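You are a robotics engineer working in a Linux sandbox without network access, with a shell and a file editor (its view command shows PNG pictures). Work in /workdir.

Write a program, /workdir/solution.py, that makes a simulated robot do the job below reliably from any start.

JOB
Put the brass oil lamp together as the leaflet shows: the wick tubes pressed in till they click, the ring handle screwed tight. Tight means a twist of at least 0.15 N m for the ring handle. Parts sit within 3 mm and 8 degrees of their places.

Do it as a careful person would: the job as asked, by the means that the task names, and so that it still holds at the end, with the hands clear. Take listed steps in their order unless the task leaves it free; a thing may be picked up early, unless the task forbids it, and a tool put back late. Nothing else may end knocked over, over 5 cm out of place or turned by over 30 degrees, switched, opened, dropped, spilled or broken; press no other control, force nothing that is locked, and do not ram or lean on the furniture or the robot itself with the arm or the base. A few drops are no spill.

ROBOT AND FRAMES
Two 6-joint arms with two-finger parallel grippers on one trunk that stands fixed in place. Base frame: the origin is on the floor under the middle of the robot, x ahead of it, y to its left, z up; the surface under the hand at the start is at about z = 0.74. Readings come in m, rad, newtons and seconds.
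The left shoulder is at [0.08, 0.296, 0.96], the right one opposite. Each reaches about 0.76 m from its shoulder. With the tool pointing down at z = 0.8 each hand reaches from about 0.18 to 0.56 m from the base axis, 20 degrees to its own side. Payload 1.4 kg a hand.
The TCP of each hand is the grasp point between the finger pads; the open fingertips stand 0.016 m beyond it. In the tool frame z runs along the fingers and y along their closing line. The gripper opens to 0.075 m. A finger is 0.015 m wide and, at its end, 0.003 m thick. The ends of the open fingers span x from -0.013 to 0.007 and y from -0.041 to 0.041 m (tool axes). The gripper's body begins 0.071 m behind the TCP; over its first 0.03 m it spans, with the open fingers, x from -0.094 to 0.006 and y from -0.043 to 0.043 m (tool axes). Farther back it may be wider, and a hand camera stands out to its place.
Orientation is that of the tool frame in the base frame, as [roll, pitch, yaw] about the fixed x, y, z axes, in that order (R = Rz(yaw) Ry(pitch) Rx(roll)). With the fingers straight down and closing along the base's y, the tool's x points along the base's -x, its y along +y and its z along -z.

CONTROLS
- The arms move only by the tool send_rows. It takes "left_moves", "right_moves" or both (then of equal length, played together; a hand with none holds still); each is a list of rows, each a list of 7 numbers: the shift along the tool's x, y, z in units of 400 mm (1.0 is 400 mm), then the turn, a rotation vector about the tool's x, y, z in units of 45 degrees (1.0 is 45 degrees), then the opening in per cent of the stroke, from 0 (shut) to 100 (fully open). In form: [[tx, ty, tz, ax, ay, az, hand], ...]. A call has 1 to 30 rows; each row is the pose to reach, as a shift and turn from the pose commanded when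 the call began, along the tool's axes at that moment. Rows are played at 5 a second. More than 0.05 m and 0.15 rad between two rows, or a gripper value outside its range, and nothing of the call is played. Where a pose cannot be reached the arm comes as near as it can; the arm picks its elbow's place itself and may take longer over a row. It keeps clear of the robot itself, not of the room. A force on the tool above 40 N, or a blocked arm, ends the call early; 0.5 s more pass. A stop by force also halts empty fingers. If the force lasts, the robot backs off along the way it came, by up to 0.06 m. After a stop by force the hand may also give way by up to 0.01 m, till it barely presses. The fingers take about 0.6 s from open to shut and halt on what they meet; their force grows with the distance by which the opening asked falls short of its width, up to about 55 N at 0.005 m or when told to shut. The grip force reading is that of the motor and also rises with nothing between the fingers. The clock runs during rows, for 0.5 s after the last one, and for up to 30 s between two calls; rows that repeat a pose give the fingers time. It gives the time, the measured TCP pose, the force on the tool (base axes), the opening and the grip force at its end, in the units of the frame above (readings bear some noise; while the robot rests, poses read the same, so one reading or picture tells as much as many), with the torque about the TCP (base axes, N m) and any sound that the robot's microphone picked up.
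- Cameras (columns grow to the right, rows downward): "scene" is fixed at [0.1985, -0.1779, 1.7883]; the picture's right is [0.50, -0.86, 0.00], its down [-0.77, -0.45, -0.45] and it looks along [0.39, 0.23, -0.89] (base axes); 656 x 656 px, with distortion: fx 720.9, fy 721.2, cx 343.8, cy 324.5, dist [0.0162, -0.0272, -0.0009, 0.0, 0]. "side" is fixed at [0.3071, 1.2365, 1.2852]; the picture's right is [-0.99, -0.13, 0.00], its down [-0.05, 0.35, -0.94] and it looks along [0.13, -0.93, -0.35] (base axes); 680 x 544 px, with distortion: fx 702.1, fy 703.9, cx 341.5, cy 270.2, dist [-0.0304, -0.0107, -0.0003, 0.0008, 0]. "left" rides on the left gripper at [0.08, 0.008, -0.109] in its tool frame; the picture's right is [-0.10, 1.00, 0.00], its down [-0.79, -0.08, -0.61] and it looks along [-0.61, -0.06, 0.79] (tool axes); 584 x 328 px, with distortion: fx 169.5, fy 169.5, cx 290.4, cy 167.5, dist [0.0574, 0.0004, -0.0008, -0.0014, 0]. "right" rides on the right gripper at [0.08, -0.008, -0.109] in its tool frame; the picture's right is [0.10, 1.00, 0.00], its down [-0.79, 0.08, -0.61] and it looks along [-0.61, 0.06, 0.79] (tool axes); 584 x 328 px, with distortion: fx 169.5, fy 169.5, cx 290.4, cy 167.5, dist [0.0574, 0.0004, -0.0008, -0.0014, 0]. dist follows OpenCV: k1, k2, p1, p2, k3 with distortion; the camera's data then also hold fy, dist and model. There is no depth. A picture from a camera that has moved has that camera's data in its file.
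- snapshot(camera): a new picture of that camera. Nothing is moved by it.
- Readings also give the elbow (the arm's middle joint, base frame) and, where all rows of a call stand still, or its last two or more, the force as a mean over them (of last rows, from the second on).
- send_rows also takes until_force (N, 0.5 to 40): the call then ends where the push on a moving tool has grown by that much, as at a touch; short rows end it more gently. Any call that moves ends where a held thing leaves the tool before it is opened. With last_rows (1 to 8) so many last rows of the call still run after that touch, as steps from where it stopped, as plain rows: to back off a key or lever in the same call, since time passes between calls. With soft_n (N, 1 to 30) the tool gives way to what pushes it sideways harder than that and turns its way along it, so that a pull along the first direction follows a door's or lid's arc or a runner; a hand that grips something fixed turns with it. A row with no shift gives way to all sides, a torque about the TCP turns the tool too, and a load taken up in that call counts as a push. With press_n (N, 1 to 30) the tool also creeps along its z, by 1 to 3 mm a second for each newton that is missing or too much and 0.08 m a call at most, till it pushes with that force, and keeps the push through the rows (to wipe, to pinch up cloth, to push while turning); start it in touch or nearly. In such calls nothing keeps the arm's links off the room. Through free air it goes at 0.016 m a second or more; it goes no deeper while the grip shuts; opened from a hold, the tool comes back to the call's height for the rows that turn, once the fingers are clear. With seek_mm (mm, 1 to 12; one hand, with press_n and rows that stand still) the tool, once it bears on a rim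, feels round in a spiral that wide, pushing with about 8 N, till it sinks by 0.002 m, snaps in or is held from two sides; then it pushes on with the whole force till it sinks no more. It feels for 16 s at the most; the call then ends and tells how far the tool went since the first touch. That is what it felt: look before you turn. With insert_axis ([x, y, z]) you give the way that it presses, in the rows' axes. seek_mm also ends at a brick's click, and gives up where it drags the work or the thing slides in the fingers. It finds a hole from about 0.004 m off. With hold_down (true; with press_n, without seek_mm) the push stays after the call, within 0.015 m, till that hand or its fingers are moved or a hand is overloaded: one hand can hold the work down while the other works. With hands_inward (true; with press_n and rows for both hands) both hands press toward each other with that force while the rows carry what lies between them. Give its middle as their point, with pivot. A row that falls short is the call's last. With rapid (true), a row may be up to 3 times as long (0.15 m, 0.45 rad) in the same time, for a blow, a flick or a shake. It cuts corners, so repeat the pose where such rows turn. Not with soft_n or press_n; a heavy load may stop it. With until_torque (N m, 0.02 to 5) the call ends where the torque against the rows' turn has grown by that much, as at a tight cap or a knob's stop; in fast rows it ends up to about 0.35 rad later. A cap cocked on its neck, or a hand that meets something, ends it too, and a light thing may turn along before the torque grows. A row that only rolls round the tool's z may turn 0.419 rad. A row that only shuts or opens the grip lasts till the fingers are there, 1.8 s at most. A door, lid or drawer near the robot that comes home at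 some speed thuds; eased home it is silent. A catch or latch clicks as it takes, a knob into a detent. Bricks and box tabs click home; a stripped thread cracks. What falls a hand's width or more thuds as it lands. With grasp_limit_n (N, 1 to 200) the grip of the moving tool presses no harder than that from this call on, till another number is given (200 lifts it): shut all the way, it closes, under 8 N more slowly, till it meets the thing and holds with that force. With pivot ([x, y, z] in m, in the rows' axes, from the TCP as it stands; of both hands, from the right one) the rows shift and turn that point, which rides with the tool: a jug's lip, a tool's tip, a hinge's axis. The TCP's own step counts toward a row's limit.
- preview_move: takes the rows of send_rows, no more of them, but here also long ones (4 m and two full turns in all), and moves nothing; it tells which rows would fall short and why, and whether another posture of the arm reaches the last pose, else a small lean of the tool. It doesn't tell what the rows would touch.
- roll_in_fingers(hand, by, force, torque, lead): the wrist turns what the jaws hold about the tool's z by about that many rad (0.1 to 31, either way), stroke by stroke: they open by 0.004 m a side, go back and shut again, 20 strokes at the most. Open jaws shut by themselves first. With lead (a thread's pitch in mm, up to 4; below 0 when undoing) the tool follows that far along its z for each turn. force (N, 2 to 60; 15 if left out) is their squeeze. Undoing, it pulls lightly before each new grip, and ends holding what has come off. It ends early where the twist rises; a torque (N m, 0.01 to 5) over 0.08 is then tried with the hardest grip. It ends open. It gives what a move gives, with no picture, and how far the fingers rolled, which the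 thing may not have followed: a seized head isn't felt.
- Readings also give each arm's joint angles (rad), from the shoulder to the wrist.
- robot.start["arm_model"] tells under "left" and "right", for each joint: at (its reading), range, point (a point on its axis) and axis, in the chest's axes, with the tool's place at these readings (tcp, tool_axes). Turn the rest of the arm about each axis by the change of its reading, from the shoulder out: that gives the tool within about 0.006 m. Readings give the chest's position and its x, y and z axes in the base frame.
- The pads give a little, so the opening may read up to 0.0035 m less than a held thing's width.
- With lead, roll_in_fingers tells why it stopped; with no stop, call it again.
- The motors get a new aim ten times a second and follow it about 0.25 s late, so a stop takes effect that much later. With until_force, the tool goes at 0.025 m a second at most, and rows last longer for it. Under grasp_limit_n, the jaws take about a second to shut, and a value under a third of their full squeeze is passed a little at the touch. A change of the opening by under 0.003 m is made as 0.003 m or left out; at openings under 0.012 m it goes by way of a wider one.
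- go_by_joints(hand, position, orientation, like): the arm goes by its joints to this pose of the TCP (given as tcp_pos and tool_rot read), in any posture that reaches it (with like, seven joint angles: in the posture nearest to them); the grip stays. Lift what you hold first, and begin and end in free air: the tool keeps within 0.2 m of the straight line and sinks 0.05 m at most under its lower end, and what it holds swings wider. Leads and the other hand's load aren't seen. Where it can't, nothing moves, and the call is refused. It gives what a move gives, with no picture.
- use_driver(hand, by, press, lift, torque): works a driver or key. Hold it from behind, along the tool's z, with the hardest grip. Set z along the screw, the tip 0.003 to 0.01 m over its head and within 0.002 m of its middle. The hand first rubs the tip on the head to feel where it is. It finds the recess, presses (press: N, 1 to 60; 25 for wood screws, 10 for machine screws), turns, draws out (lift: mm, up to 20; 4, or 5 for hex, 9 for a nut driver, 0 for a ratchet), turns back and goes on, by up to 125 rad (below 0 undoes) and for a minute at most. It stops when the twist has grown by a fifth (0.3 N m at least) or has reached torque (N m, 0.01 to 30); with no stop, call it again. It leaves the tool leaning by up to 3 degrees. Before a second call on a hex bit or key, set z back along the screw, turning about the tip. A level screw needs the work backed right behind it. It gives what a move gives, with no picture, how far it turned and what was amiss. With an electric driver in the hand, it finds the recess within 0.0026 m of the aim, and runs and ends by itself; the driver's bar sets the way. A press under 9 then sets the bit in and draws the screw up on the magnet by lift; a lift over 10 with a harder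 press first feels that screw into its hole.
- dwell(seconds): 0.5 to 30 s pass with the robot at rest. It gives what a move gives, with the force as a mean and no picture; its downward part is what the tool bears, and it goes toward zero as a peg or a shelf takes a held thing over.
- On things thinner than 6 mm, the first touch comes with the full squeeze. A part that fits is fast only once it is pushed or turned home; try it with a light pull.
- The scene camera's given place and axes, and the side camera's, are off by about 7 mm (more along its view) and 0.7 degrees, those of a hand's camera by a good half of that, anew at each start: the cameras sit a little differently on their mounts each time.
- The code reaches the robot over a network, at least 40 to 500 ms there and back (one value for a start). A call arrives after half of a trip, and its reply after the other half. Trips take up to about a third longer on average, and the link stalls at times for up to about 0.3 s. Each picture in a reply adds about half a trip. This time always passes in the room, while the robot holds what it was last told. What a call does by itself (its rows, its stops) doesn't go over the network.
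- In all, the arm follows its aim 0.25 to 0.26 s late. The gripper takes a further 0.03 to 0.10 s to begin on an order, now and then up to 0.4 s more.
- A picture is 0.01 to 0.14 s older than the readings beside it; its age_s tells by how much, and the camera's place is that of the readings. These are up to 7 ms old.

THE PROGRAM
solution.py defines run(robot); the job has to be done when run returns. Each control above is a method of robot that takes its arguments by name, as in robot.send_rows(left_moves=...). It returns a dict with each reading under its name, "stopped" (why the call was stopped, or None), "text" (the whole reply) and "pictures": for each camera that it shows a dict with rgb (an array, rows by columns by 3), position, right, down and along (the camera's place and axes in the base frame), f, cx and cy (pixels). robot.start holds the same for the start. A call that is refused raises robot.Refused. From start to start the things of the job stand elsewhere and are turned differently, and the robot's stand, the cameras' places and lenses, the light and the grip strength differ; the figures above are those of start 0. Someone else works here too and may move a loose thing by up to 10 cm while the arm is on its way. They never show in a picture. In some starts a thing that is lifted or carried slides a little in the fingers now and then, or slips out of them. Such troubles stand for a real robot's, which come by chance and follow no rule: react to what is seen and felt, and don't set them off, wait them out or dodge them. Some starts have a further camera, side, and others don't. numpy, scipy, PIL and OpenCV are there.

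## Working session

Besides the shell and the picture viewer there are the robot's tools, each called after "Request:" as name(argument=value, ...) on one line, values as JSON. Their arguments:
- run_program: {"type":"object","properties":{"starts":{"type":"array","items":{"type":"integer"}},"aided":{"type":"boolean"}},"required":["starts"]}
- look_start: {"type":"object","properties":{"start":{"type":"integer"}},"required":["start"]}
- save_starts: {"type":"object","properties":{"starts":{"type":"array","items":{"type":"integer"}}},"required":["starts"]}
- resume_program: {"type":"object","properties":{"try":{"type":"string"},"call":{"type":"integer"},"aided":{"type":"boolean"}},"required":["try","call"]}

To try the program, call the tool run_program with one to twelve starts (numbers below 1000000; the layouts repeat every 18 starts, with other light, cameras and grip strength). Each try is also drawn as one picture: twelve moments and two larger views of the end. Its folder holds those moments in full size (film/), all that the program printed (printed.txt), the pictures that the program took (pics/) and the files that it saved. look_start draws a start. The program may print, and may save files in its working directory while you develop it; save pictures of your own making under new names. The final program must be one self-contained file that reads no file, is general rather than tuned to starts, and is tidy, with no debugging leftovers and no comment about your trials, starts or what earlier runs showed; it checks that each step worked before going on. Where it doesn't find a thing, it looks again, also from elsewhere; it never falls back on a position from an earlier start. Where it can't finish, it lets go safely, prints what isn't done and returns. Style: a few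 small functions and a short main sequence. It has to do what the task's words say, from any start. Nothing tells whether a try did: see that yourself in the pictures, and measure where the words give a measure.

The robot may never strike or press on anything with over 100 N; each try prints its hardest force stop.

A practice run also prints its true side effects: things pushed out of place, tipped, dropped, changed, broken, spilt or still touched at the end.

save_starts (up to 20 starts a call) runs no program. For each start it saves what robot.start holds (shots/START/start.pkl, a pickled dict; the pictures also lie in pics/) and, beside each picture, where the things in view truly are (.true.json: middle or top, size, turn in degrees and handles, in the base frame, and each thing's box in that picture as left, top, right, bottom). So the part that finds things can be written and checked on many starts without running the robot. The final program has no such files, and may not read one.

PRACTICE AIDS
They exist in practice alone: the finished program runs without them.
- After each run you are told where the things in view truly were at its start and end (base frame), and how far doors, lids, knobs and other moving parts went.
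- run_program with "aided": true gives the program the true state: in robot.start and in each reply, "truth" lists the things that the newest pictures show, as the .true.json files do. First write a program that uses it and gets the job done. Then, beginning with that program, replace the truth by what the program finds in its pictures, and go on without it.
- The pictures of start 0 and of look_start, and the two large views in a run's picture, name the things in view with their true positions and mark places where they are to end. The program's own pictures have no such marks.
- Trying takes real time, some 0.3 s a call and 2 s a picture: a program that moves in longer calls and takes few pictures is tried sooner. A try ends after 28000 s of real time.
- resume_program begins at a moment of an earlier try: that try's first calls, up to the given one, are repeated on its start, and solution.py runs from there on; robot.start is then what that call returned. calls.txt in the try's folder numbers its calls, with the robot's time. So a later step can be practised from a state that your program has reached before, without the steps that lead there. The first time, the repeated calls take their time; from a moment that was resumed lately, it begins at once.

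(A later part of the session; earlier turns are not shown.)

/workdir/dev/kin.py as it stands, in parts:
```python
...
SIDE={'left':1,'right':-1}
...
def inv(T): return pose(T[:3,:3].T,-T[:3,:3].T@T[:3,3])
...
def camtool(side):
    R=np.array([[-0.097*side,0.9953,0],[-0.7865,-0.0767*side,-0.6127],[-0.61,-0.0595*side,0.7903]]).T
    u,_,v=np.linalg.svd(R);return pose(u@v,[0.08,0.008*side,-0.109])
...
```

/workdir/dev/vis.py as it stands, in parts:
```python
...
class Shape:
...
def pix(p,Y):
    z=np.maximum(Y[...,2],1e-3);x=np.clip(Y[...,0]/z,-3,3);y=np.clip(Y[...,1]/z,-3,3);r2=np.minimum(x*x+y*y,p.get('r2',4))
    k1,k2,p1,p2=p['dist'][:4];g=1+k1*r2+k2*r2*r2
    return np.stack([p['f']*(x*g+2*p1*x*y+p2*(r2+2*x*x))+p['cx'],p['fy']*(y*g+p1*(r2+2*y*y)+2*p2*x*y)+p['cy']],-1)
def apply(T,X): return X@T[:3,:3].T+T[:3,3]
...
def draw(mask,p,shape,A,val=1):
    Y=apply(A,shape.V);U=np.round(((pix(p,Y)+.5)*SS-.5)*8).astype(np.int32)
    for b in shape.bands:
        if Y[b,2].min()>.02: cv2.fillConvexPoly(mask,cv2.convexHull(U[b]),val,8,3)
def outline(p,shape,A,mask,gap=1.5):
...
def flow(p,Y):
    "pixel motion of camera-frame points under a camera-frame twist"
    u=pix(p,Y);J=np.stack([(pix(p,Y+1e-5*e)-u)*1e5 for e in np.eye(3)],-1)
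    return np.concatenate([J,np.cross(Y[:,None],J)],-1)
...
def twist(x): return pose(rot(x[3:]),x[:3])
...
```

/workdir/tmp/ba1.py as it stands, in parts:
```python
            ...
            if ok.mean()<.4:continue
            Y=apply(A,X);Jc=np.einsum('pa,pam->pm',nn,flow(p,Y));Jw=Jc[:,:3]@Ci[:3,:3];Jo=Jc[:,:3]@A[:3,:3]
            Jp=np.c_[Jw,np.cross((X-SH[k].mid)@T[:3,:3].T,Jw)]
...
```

View /workdir/tmp/a.png

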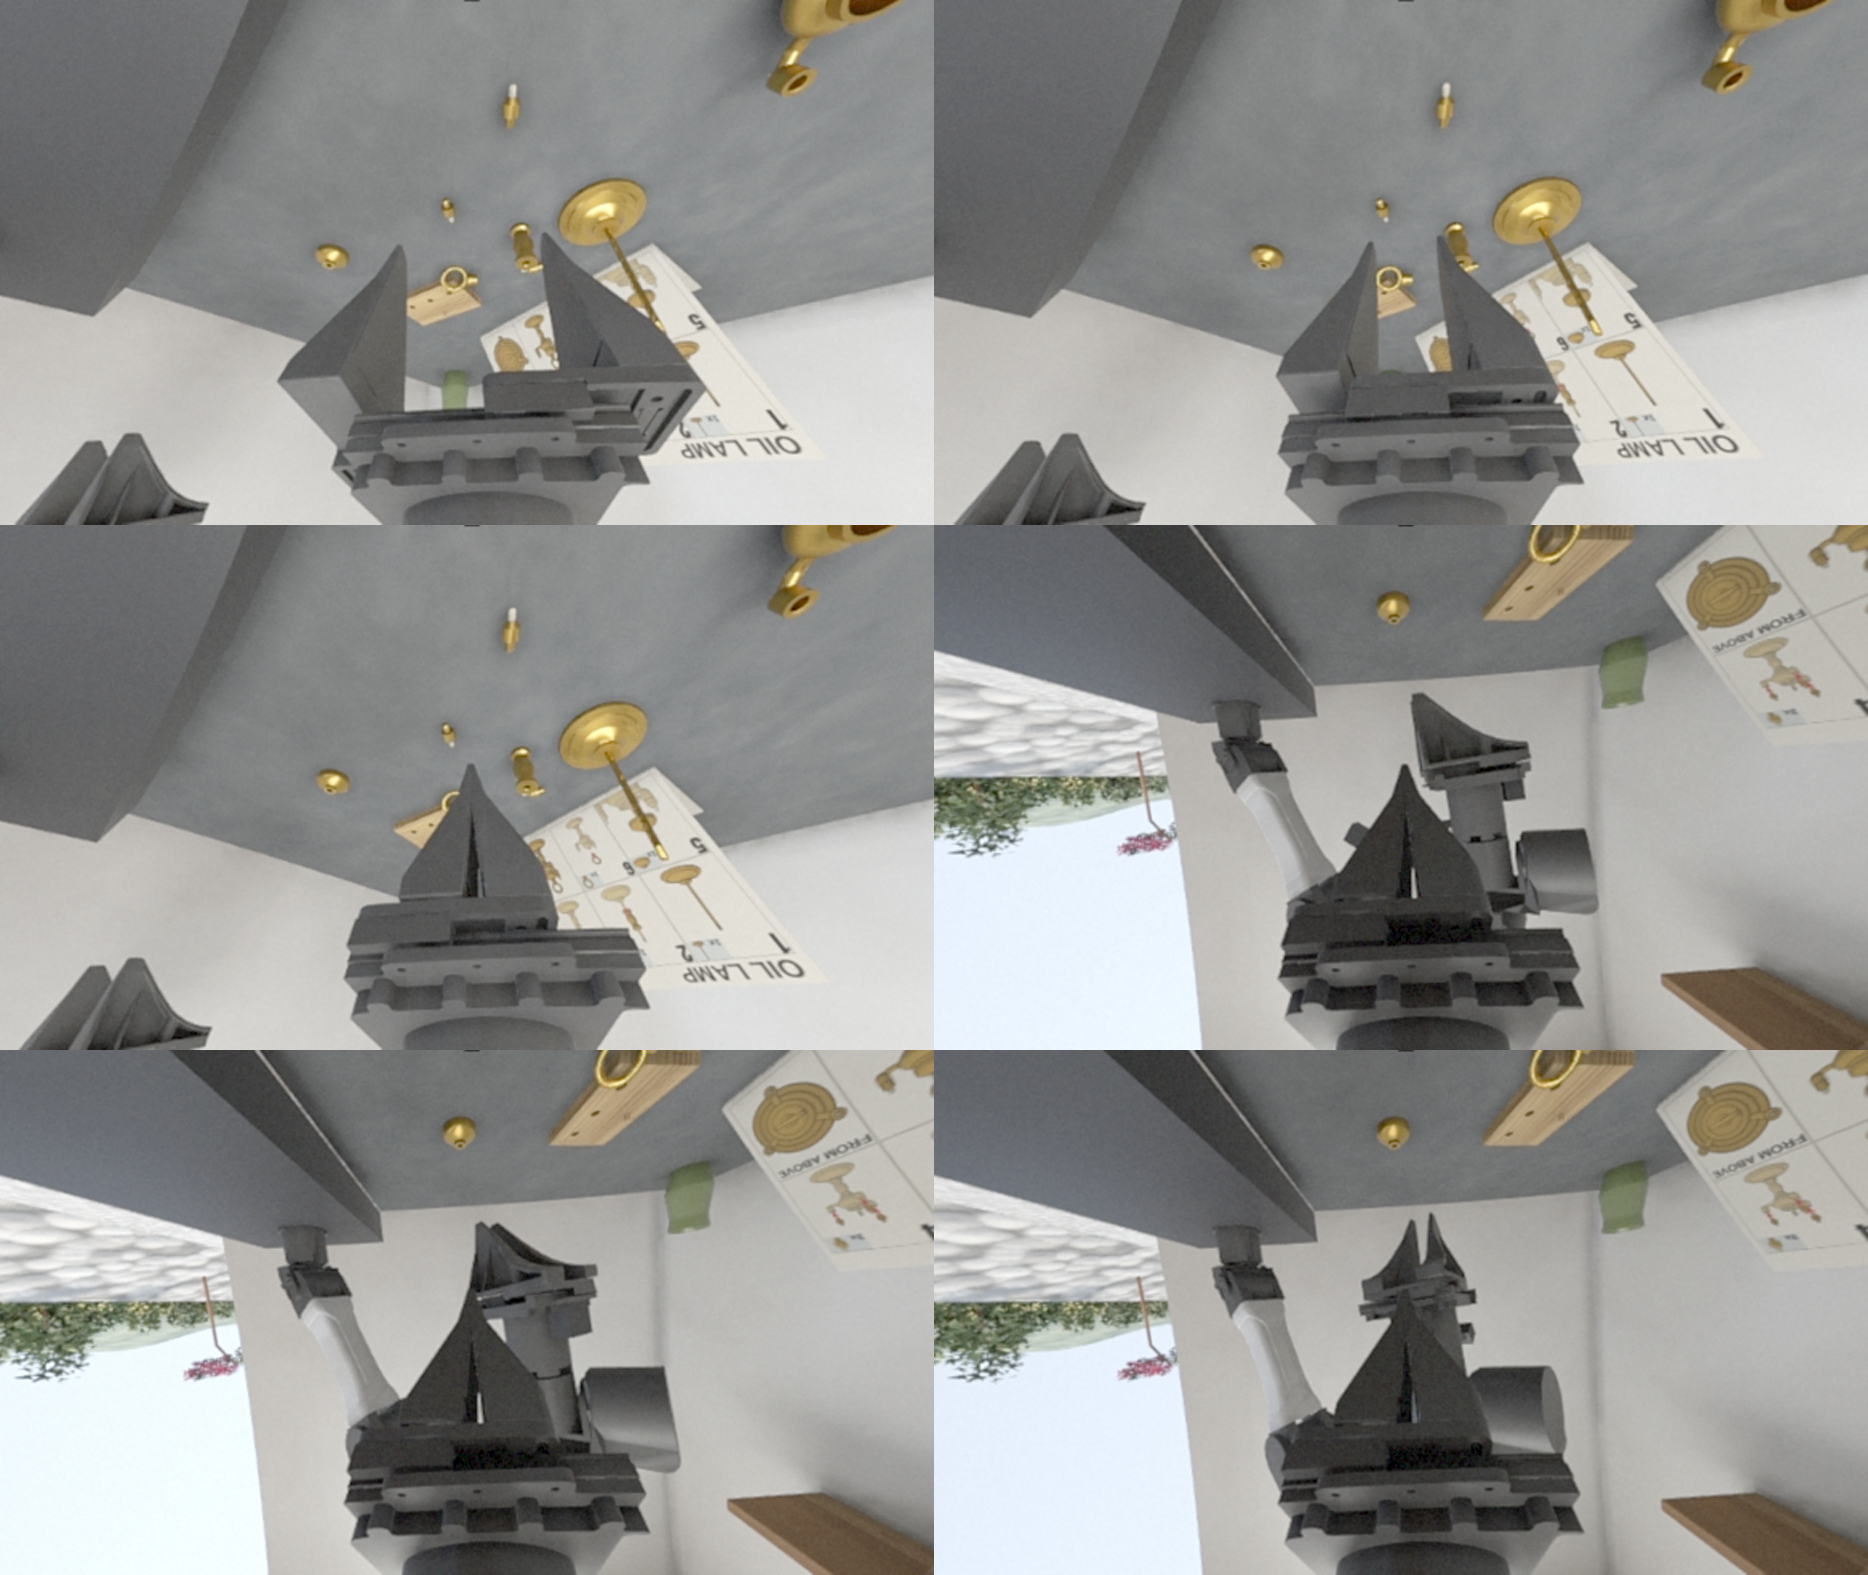

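```bash
cd /workdir; cat > tmp/f1.py <<'E'
import sys;sys.path.insert(0,'dev')
from vis import *
from scipy.optimize import least_squares
import glob
V=[]
for s in(3,4,5):
    for l in pickle.load(open(f'runs/009_start{s}/log.pkl','rb')):
        if l['kind']=='pic' and l['tag']!='o':V.append(((s+100,l['hand']),l['pic'],l['r'][l['hand']+'_grip_width']))
for s in range(0,38):
    d=pickle.load(open(f'shots/{s}/start.pkl','rb'))
    for h in SIDE:V.append(((s,h),d['pictures'][h],d[h+'_grip_width']))
def back(p,h,u,ax,val):
    K=camtool(SIDE[h]);x=cv2.undistortPoints(np.array(u,float)[:,None],np.array([[p['f'],0,p['cx']],[0,p['fy'],p['cy']],[0,0,1]]),np.array(p['dist']))[:,0]
    d=np.c_[x,np.ones(len(x))]@K[:3,:3].T;return (K[:3,3]+d*((val-K[ax,3])/d[:,ax])[:,None])*1000
if __name__=='__main__':
  # mean picture over the starts, per hand
  out=[]
  for i in (10,14):
    k,p,w=V[i];c=(255*(p['rgb'][130:260,160:450,::-1]/255.)**.5).astype(np.uint8);c=cv2.resize(c,None,fx=6,fy=6,interpolation=cv2.INTER_CUBIC)
    K=inv(camtool(1))
    for z in range(16,-72,-8):
        for y in np.arange(-60,61,10):
            u=(pix(p,apply(K,np.array([[.007,y/1000,z/1000]])))[0]-[160,130]+.5)*6;cv2.circle(c,tuple(u.astype(int)),2,(0,0,255),-1)
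    out.append(c)
  cv2.imwrite('tmp/a.png',np.vstack(out))
E
python tmp/f1.py
```

```text
(no output)
```

View /workdir/tmp/a.png

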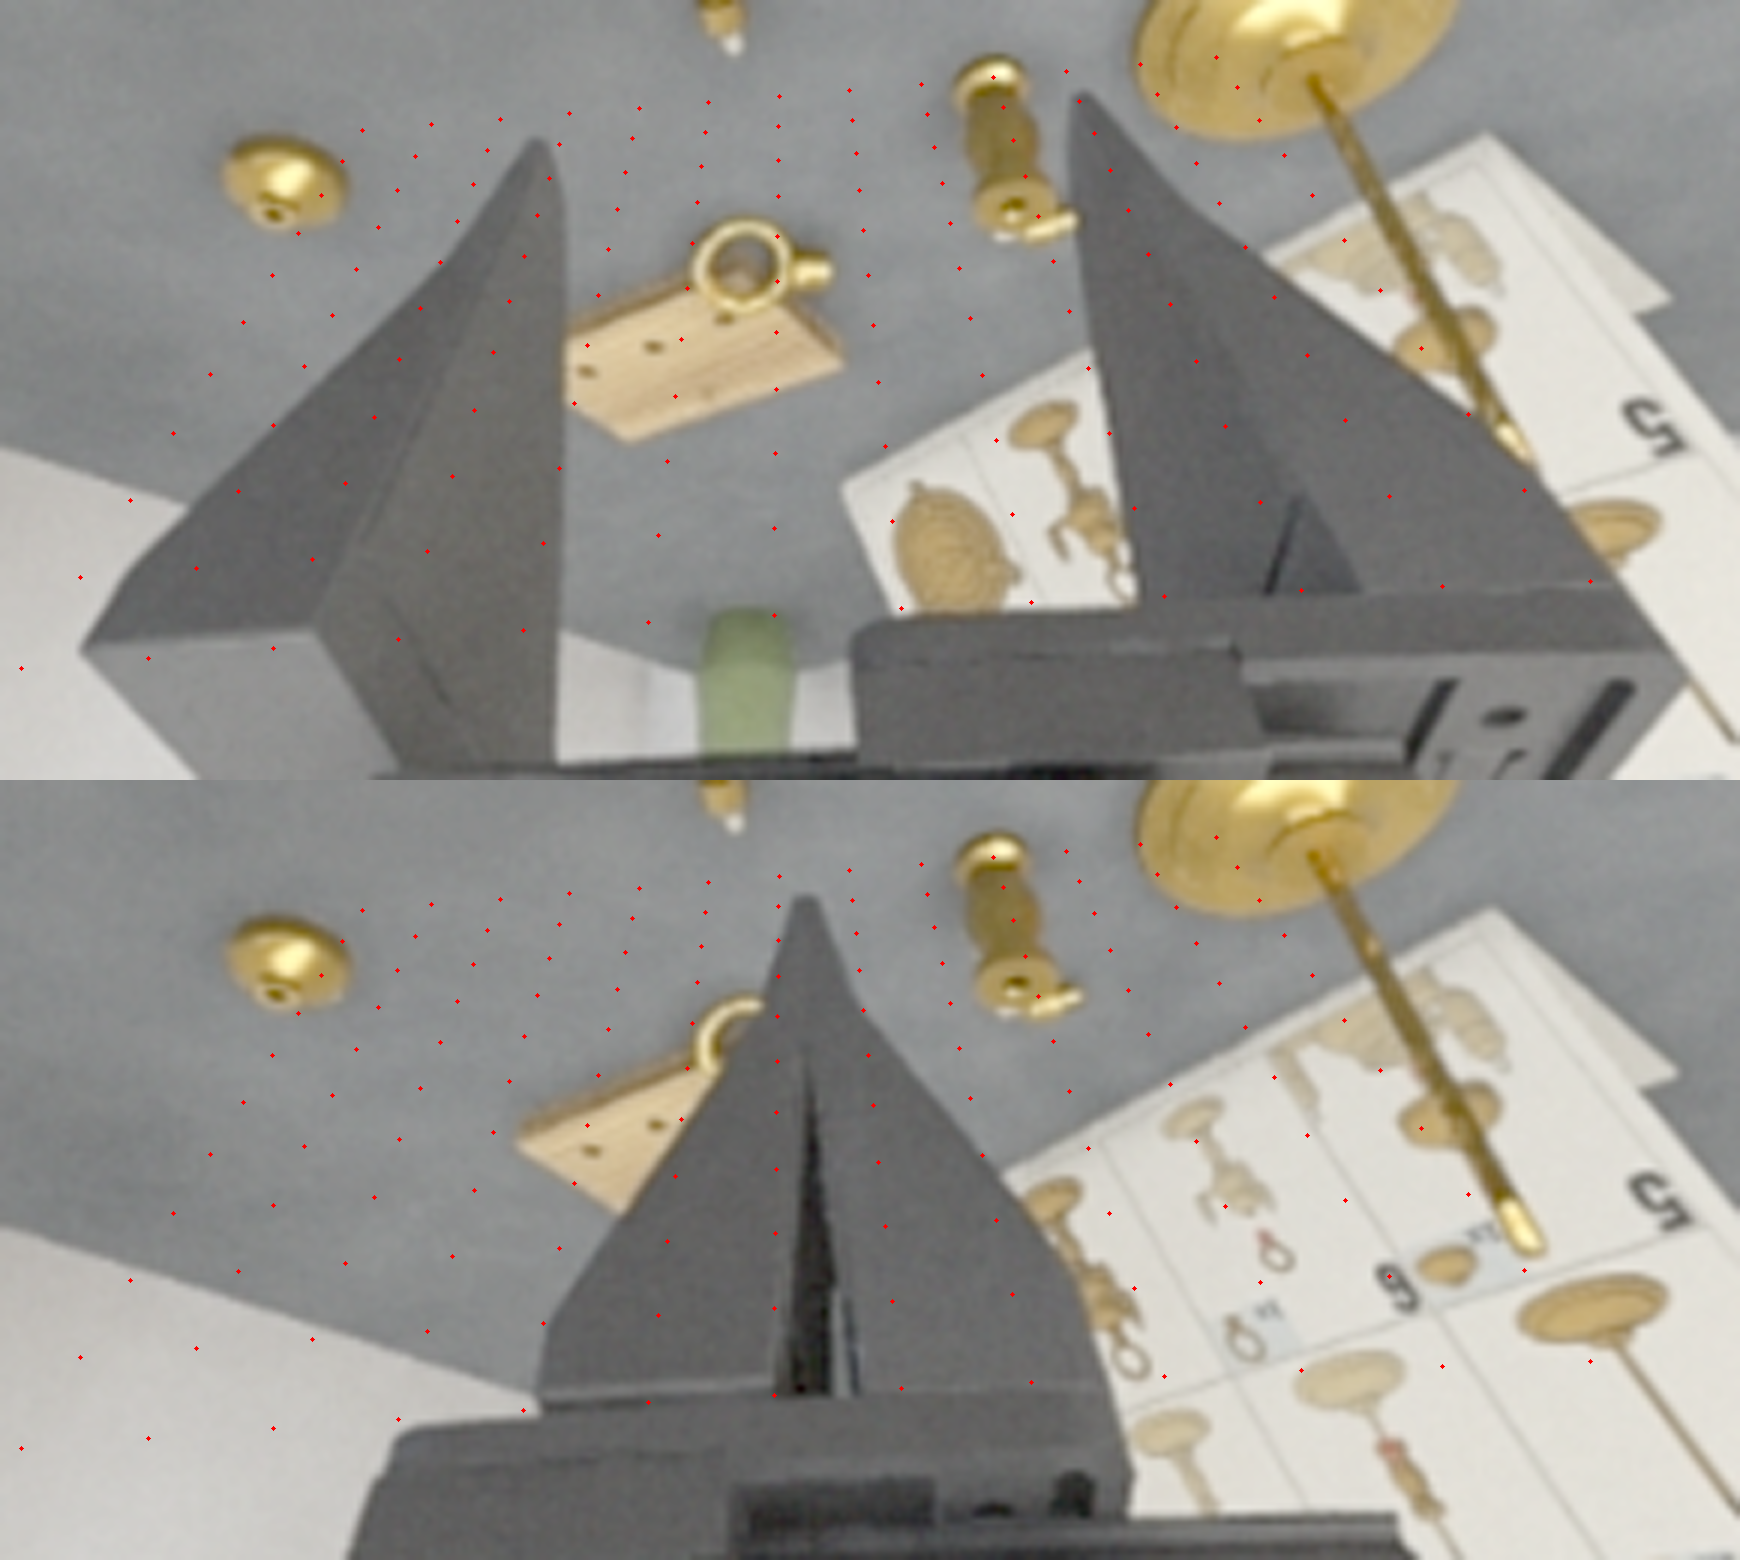

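```bash
cd /workdir; cat > tmp/f2.py <<'E'
import sys;sys.path.insert(0,'dev');sys.path.insert(0,'tmp')
from f1 import *
# z, xfront, thickness, xback
Z=np.array([16,14,8,0,-8,-20,-34,-46,-54.])
P=np.array([[5,1.5,-6],[7,2.5,-9],[7,4,-13],[7,6,-18],[7,8,-23],[7,14,-34],[7,20,-52],[7,24,-75],[7,24,-85]],float)
def grids(P,w):
    G=[]
    for sg in(1,-1):
        g=np.array([[[f,0,z],[f,t,z],[b,t*.5,z],[b,0,z]] for z,(f,t,b) in zip(Z,P)])[::-1]
        g=np.concatenate([g[:1].mean(1,keepdims=True)+0*g[:1],g,g[-1:].mean(1,keepdims=True)+0*g[:1]])
        g=(g/1000+[0,w/2,0])*[1,sg,1];G.append(g if sg>0 else g[:,::-1])
    return G
def dark(p,u,n,reach):
    if 'L' not in p:p['L']=cv2.GaussianBlur(p['rgb'].astype(np.float32).mean(2),(0,0),.6)
    s=np.arange(-reach-2.5,reach+2.6,.5);U=(u[:,None]+n[:,None]*s[:,None]).astype(np.float32)
    S=cv2.remap(p['L'],U[...,0],U[...,1],cv2.INTER_LINEAR,borderMode=cv2.BORDER_REPLICATE)
    g=S[:,2:]-S[:,:-2];s=s[1:-1];G=g[:,4:-4];peak=(G>=g[:,3:-5])&(G>g[:,5:-3])&(G>2.5)
    score=peak*np.maximum(G,0)**.5*np.exp(-.5*(s[4:-4]/reach)**2)/(S[:,2:-8]+20);j=score.argmax(1);r=np.arange(len(j))
    w=g[r[:,None],j[:,None]+4+np.arange(-3,4)];w=np.maximum(w-.35*w[:,3:4],0)
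    return s[j+4]+(w*np.arange(-3,4)*.5).sum(1)/(w.sum(1)+1e-9),score[r,j]>0
keys=sorted({v[0] for v in V});M={k:np.zeros(6) for k in keys};sig=np.array([.003]*3+[.006]*3);P0=P.copy()
for it,reach in enumerate([10,8,6,4,3,2,2,2,1.5,1.5]):
    nP=P.size;H=np.zeros((nP+6*len(keys),)*2);b=np.zeros(len(H));res=[]
    for k,p,w in V:
        sh=Shape(grids(P,w));A=twist(M[k])@inv(camtool(SIDE[k[1]]));mask=np.zeros((328*SS,584*SS),np.uint8);draw(mask,p,sh,A)
        X,u,n,mat,e,t=outline(p,sh,A,mask,1.5);keep=X[:,2]>np.where(X[:,0]>0,-.05,-.03);X,u,n,e,t=[a[keep] for a in(X,u,n,e,t)]
        d,ok=dark(p,u,n,reach);J=np.einsum('pa,pam->pm',n,flow(p,apply(A,X)));JP=[]
        for j in range(nP):
            Q=P.copy();Q.flat[j]+=.1;D=np.vstack([g.reshape(-1,3) for g in grids(Q,w)])-sh.V
            JP.append((J[:,:3]*((D[sh.E[e,0]]*(1-t)+D[sh.E[e,1]]*t)@A[:3,:3].T)).sum(1)*10)
        B=np.c_[np.array(JP).T,J];wt=ok/(1+(d/(.4*reach))**2)/(.6*max(reach/2,1))**2*.3;i=np.r_[:nP,nP+6*keys.index(k)+np.arange(6)]
        H[np.ix_(i,i)]+=B.T@(B*wt[:,None]);b[i]+=B.T@(wt*d);res.append(np.median(np.abs(d[ok])))
    sp=np.tile([.1,3,4],len(Z));sp[0]=1;pr=np.r_[sp,np.tile(sig,len(keys))]**-2.;x=np.r_[(P-P0).ravel(),np.concatenate([M[k] for k in keys])]
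    dx=np.linalg.solve(H+np.diag(pr),b-pr*x);P=P+dx[:nP].reshape(P.shape)
    for j,k in enumerate(keys):M[k]=M[k]+dx[nP+6*j:nP+6*j+6]
    print(reach,np.percentile(res,[10,50,90,100]))
print(np.c_[Z,P].round(1).tolist());m=np.array(list(M.values()))*1000;print(m.mean(0),m.std(0),np.abs(m).max(0))
for k in keys:
    if k[0] in(2,9,13,3,103,4,104):print(k,M[k]*1000)
ims=[]
for k,p,w in V[::7][:16]:
    sh=Shape(grids(P,w));A=twist(M[k])@inv(camtool(SIDE[k[1]]));mask=np.zeros((328*SS,584*SS),np.uint8);draw(mask,p,sh,A)
    X,u,n=outline(p,sh,A,mask,3)[:3];im=cv2.resize((255*(p['rgb'][:,:,::-1]/255.)**.6).astype(np.uint8),None,fx=2,fy=2)
    for a in u:cv2.circle(im,tuple(((a+.5)*2).astype(int)),1,(0,0,255),-1)
    ims.append(im[260:520,340:840])
cv2.imwrite('tmp/a.png',np.vstack([np.hstack(ims[i:i+3]) for i in range(0,15,3)]))
E
python tmp/f2.py
```

```text
10 [1.7508 2.8474 4.6615 6.2254]
8 [0.2691 0.532  1.7032 4.9435]
6 [0.1437 0.24   0.4729 2.1654]
4 [0.1167 0.1883 0.4355 1.4558]
3 [0.1081 0.1451 0.4279 1.0128]
2 [0.0971 0.1282 0.405  0.7294]
2 [0.0912 0.1177 0.4099 0.7357]
2 [0.0888 0.1172 0.4064 0.7281]
1.5 [0.0873 0.1157 0.4069 0.7295]
1.5 [0.0886 0.1144 0.398  0.7526]
[[16.0, 4.2, 1.5, -4.6], [14.0, 7.0, 2.1, -6.8], [8.0, 7.0, 3.2, -12.2], [0.0, 7.0, 4.7, -19.0], [-8.0, 6.8, 5.9, -23.8], [-20.0, 7.1, 9.9, -31.5], [-34.0, 7.0, 15.9, -40.3], [-46.0, 7.1, 20.8, -75.0], [-54.0, 7.0, 23.7, -85.0]]
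[-0.0738  0.6286 -1.3752 -0.6258 -0.7865 -1.0172] [2.0186 2.2473 4.0996 2.7387 2.3712 4.3233] [ 5.3103  6.0585 11.1165  7.265   8.3059 13.1121]
(2, 'left') [-1.6113  0.5457  1.0596  2.4572 -1.3248 -3.4801]
(2, 'right') [-1.2578 -1.3637  2.3031 -2.3546 -1.9096  0.2735]
(3, 'left') [ 2.7543  3.6132  1.5115 -4.0561  1.8321 -4.4379]
(3, 'right') [ 0.0473  1.1732  2.8249  0.4144 -4.0826 -5.566 ]
(4, 'left') [ 3.2877  1.0003  1.3642 -3.858   2.3732 -1.3321]
(4, 'right') [-1.4865 -2.9556 -3.6782 -1.14    2.5627 13.1121]
(9, 'left') [ 1.0026  0.2411 -9.6966 -1.4808  0.4704 -0.5174]
(9, 'right') [-1.4464 -2.8864 -2.8937 -0.9572 -1.3293  1.6417]
(13, 'left') [ -1.0015   1.3967  -1.8494  -1.9488  -5.379  -10.5717]
(13, 'right') [ 2.5034  2.0462 -6.5235 -0.074  -4.8492 -8.9976]
(103, 'left') [ 2.6544  3.7603  0.8    -3.6782  2.129  -4.5292]
(103, 'right') [-0.512   1.1904  2.0778 -0.549  -0.5869 -7.5208]
(104, 'left') [ 3.2151  1.1306  0.5524 -3.8118  2.7677 -1.3805]
(104, 'right') [-1.8804 -2.9573 -4.3746 -1.8761  5.397  12.8277]
```

View /workdir/tmp/a.png

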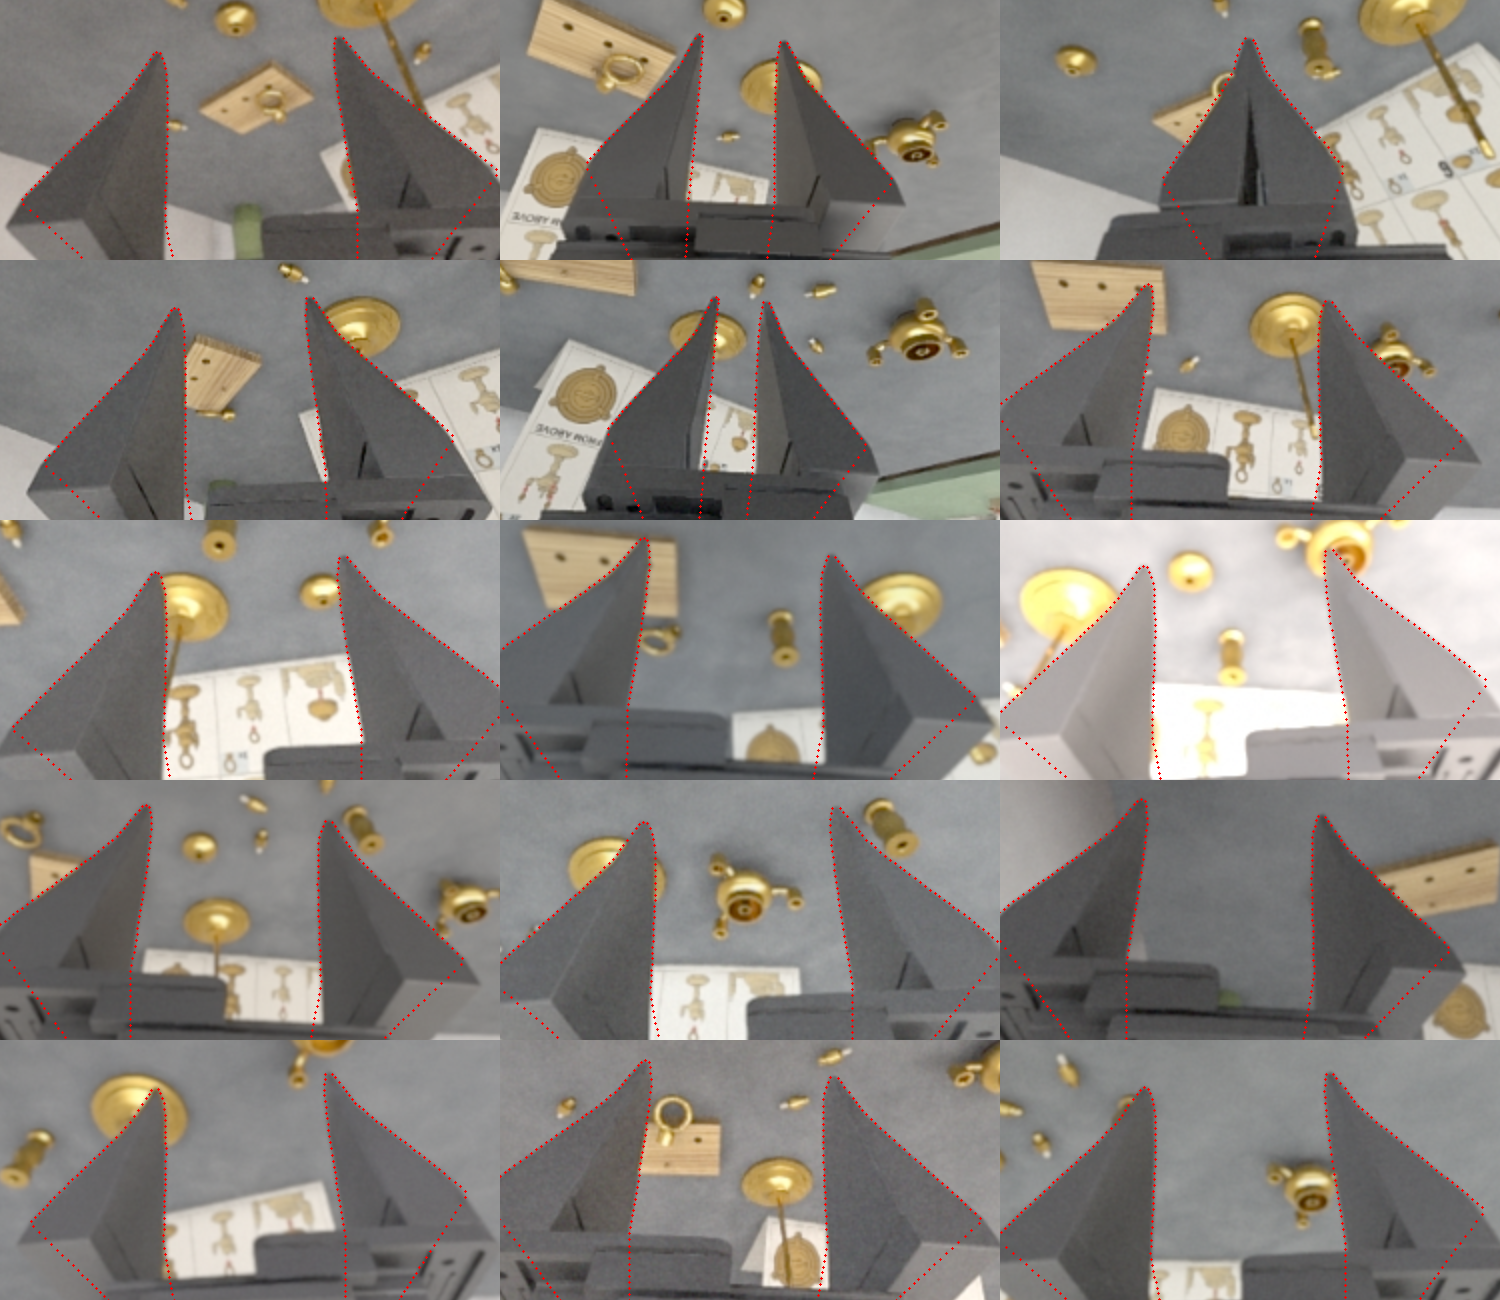

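```bash
cd /workdir; cat > tmp/f3.py <<'E'
import sys;sys.path.insert(0,'dev');sys.path.insert(0,'tmp')
src=open('tmp/f2.py').read().split('keys=sorted')[0];exec(src)
A_=np.array([[16.0, 4.2, 1.5, -4.6], [14.0, 7.0, 2.1, -6.8], [8.0, 7.0, 3.2, -12.2], [0.0, 7.0, 4.7, -19.0], [-8.0, 6.8, 5.9, -23.8], [-20.0, 7.1, 9.9, -31.5], [-34.0, 7.0, 15.9, -40.3], [-46.0, 7.1, 20.8, -75.0], [-54.0, 7.0, 23.7, -85.0]]);P=A_[:,1:]
for k,p,w in V[30:]:
    out=[]
    for extra in(1e-6,1):
        x=np.zeros(9);sig=np.array([.002,.002,.004]+[.004]*3+[.5*extra,.01*extra,.001*extra])
        for reach in[8,5,3,2,2,2]:
            q=dict(p);q['f']=q['fy']=p['f']*(1+x[7]);sh=Shape(grids(P,w+x[8]));A=twist(x[:6])@inv(camtool(SIDE[k[1]]));mask=np.zeros((328*SS,584*SS),np.uint8);draw(mask,q,sh,A)
            X,u,n,mat,e,t=outline(q,sh,A,mask,1.5);keep=X[:,2]>np.where(X[:,0]>0,-.048,-.03);X,u,n=[a[keep] for a in(X,u,n)]
            d,ok=dark(p,u,n,reach);J=np.einsum('pa,pam->pm',n,flow(q,apply(A,X)));d=d-x[6]
            B=np.c_[J,np.ones(len(J)),((u-[p['cx'],p['cy']])*n).sum(1),J[:,:3]@A[:3,1]*np.sign(X[:,1])/2];wt=ok/(1+(d/(.4*reach))**2)
            x+=np.linalg.solve(B.T@(B*wt[:,None])+np.diag(sig**-2),B.T@(wt*d)-x/sig**2)
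        out.append((np.median(np.abs(d[ok])),x*[1000,1000,1000,1000,1000,1000,1,100,1000]))
    if out[0][0]>.17 or k[0]<2:print(k,w,'%.2f %.2f'%(out[0][0],out[1][0]),out[0][1][:3].round(1),out[1][1].round(2))
E
python tmp/f3.py
```

```text
(0, 'left') 0.0751 0.15 0.14 [-3.7  2.4 -2.5] [-3.68  2.53 -2.22  1.68  0.44  2.85  0.15  0.62 -0.09]
(0, 'right') 0.0751 0.08 0.08 [-5.4  1.7 -4.8] [-5.42  1.5  -3.5   1.73 -3.63  0.49  0.03  0.76  0.18]
(1, 'left') 0.075 0.14 0.11 [-0.9 -0.1 -9.9] [-0.9  -0.5  -7.68 -2.57  1.32  2.53 -0.22  0.06  0.76]
(1, 'right') 0.075 0.13 0.12 [ -1.2   2.6 -11.2] [-1.28  2.29 -8.73 -0.14 -6.24 -7.44  0.06  0.92  0.73]
(26, 'right') 0.075 0.18 0.18 [-0.7  2.3 -2.5] [-0.72  2.13 -1.54  0.37 -1.68  3.32 -0.01  0.47  0.16]
```

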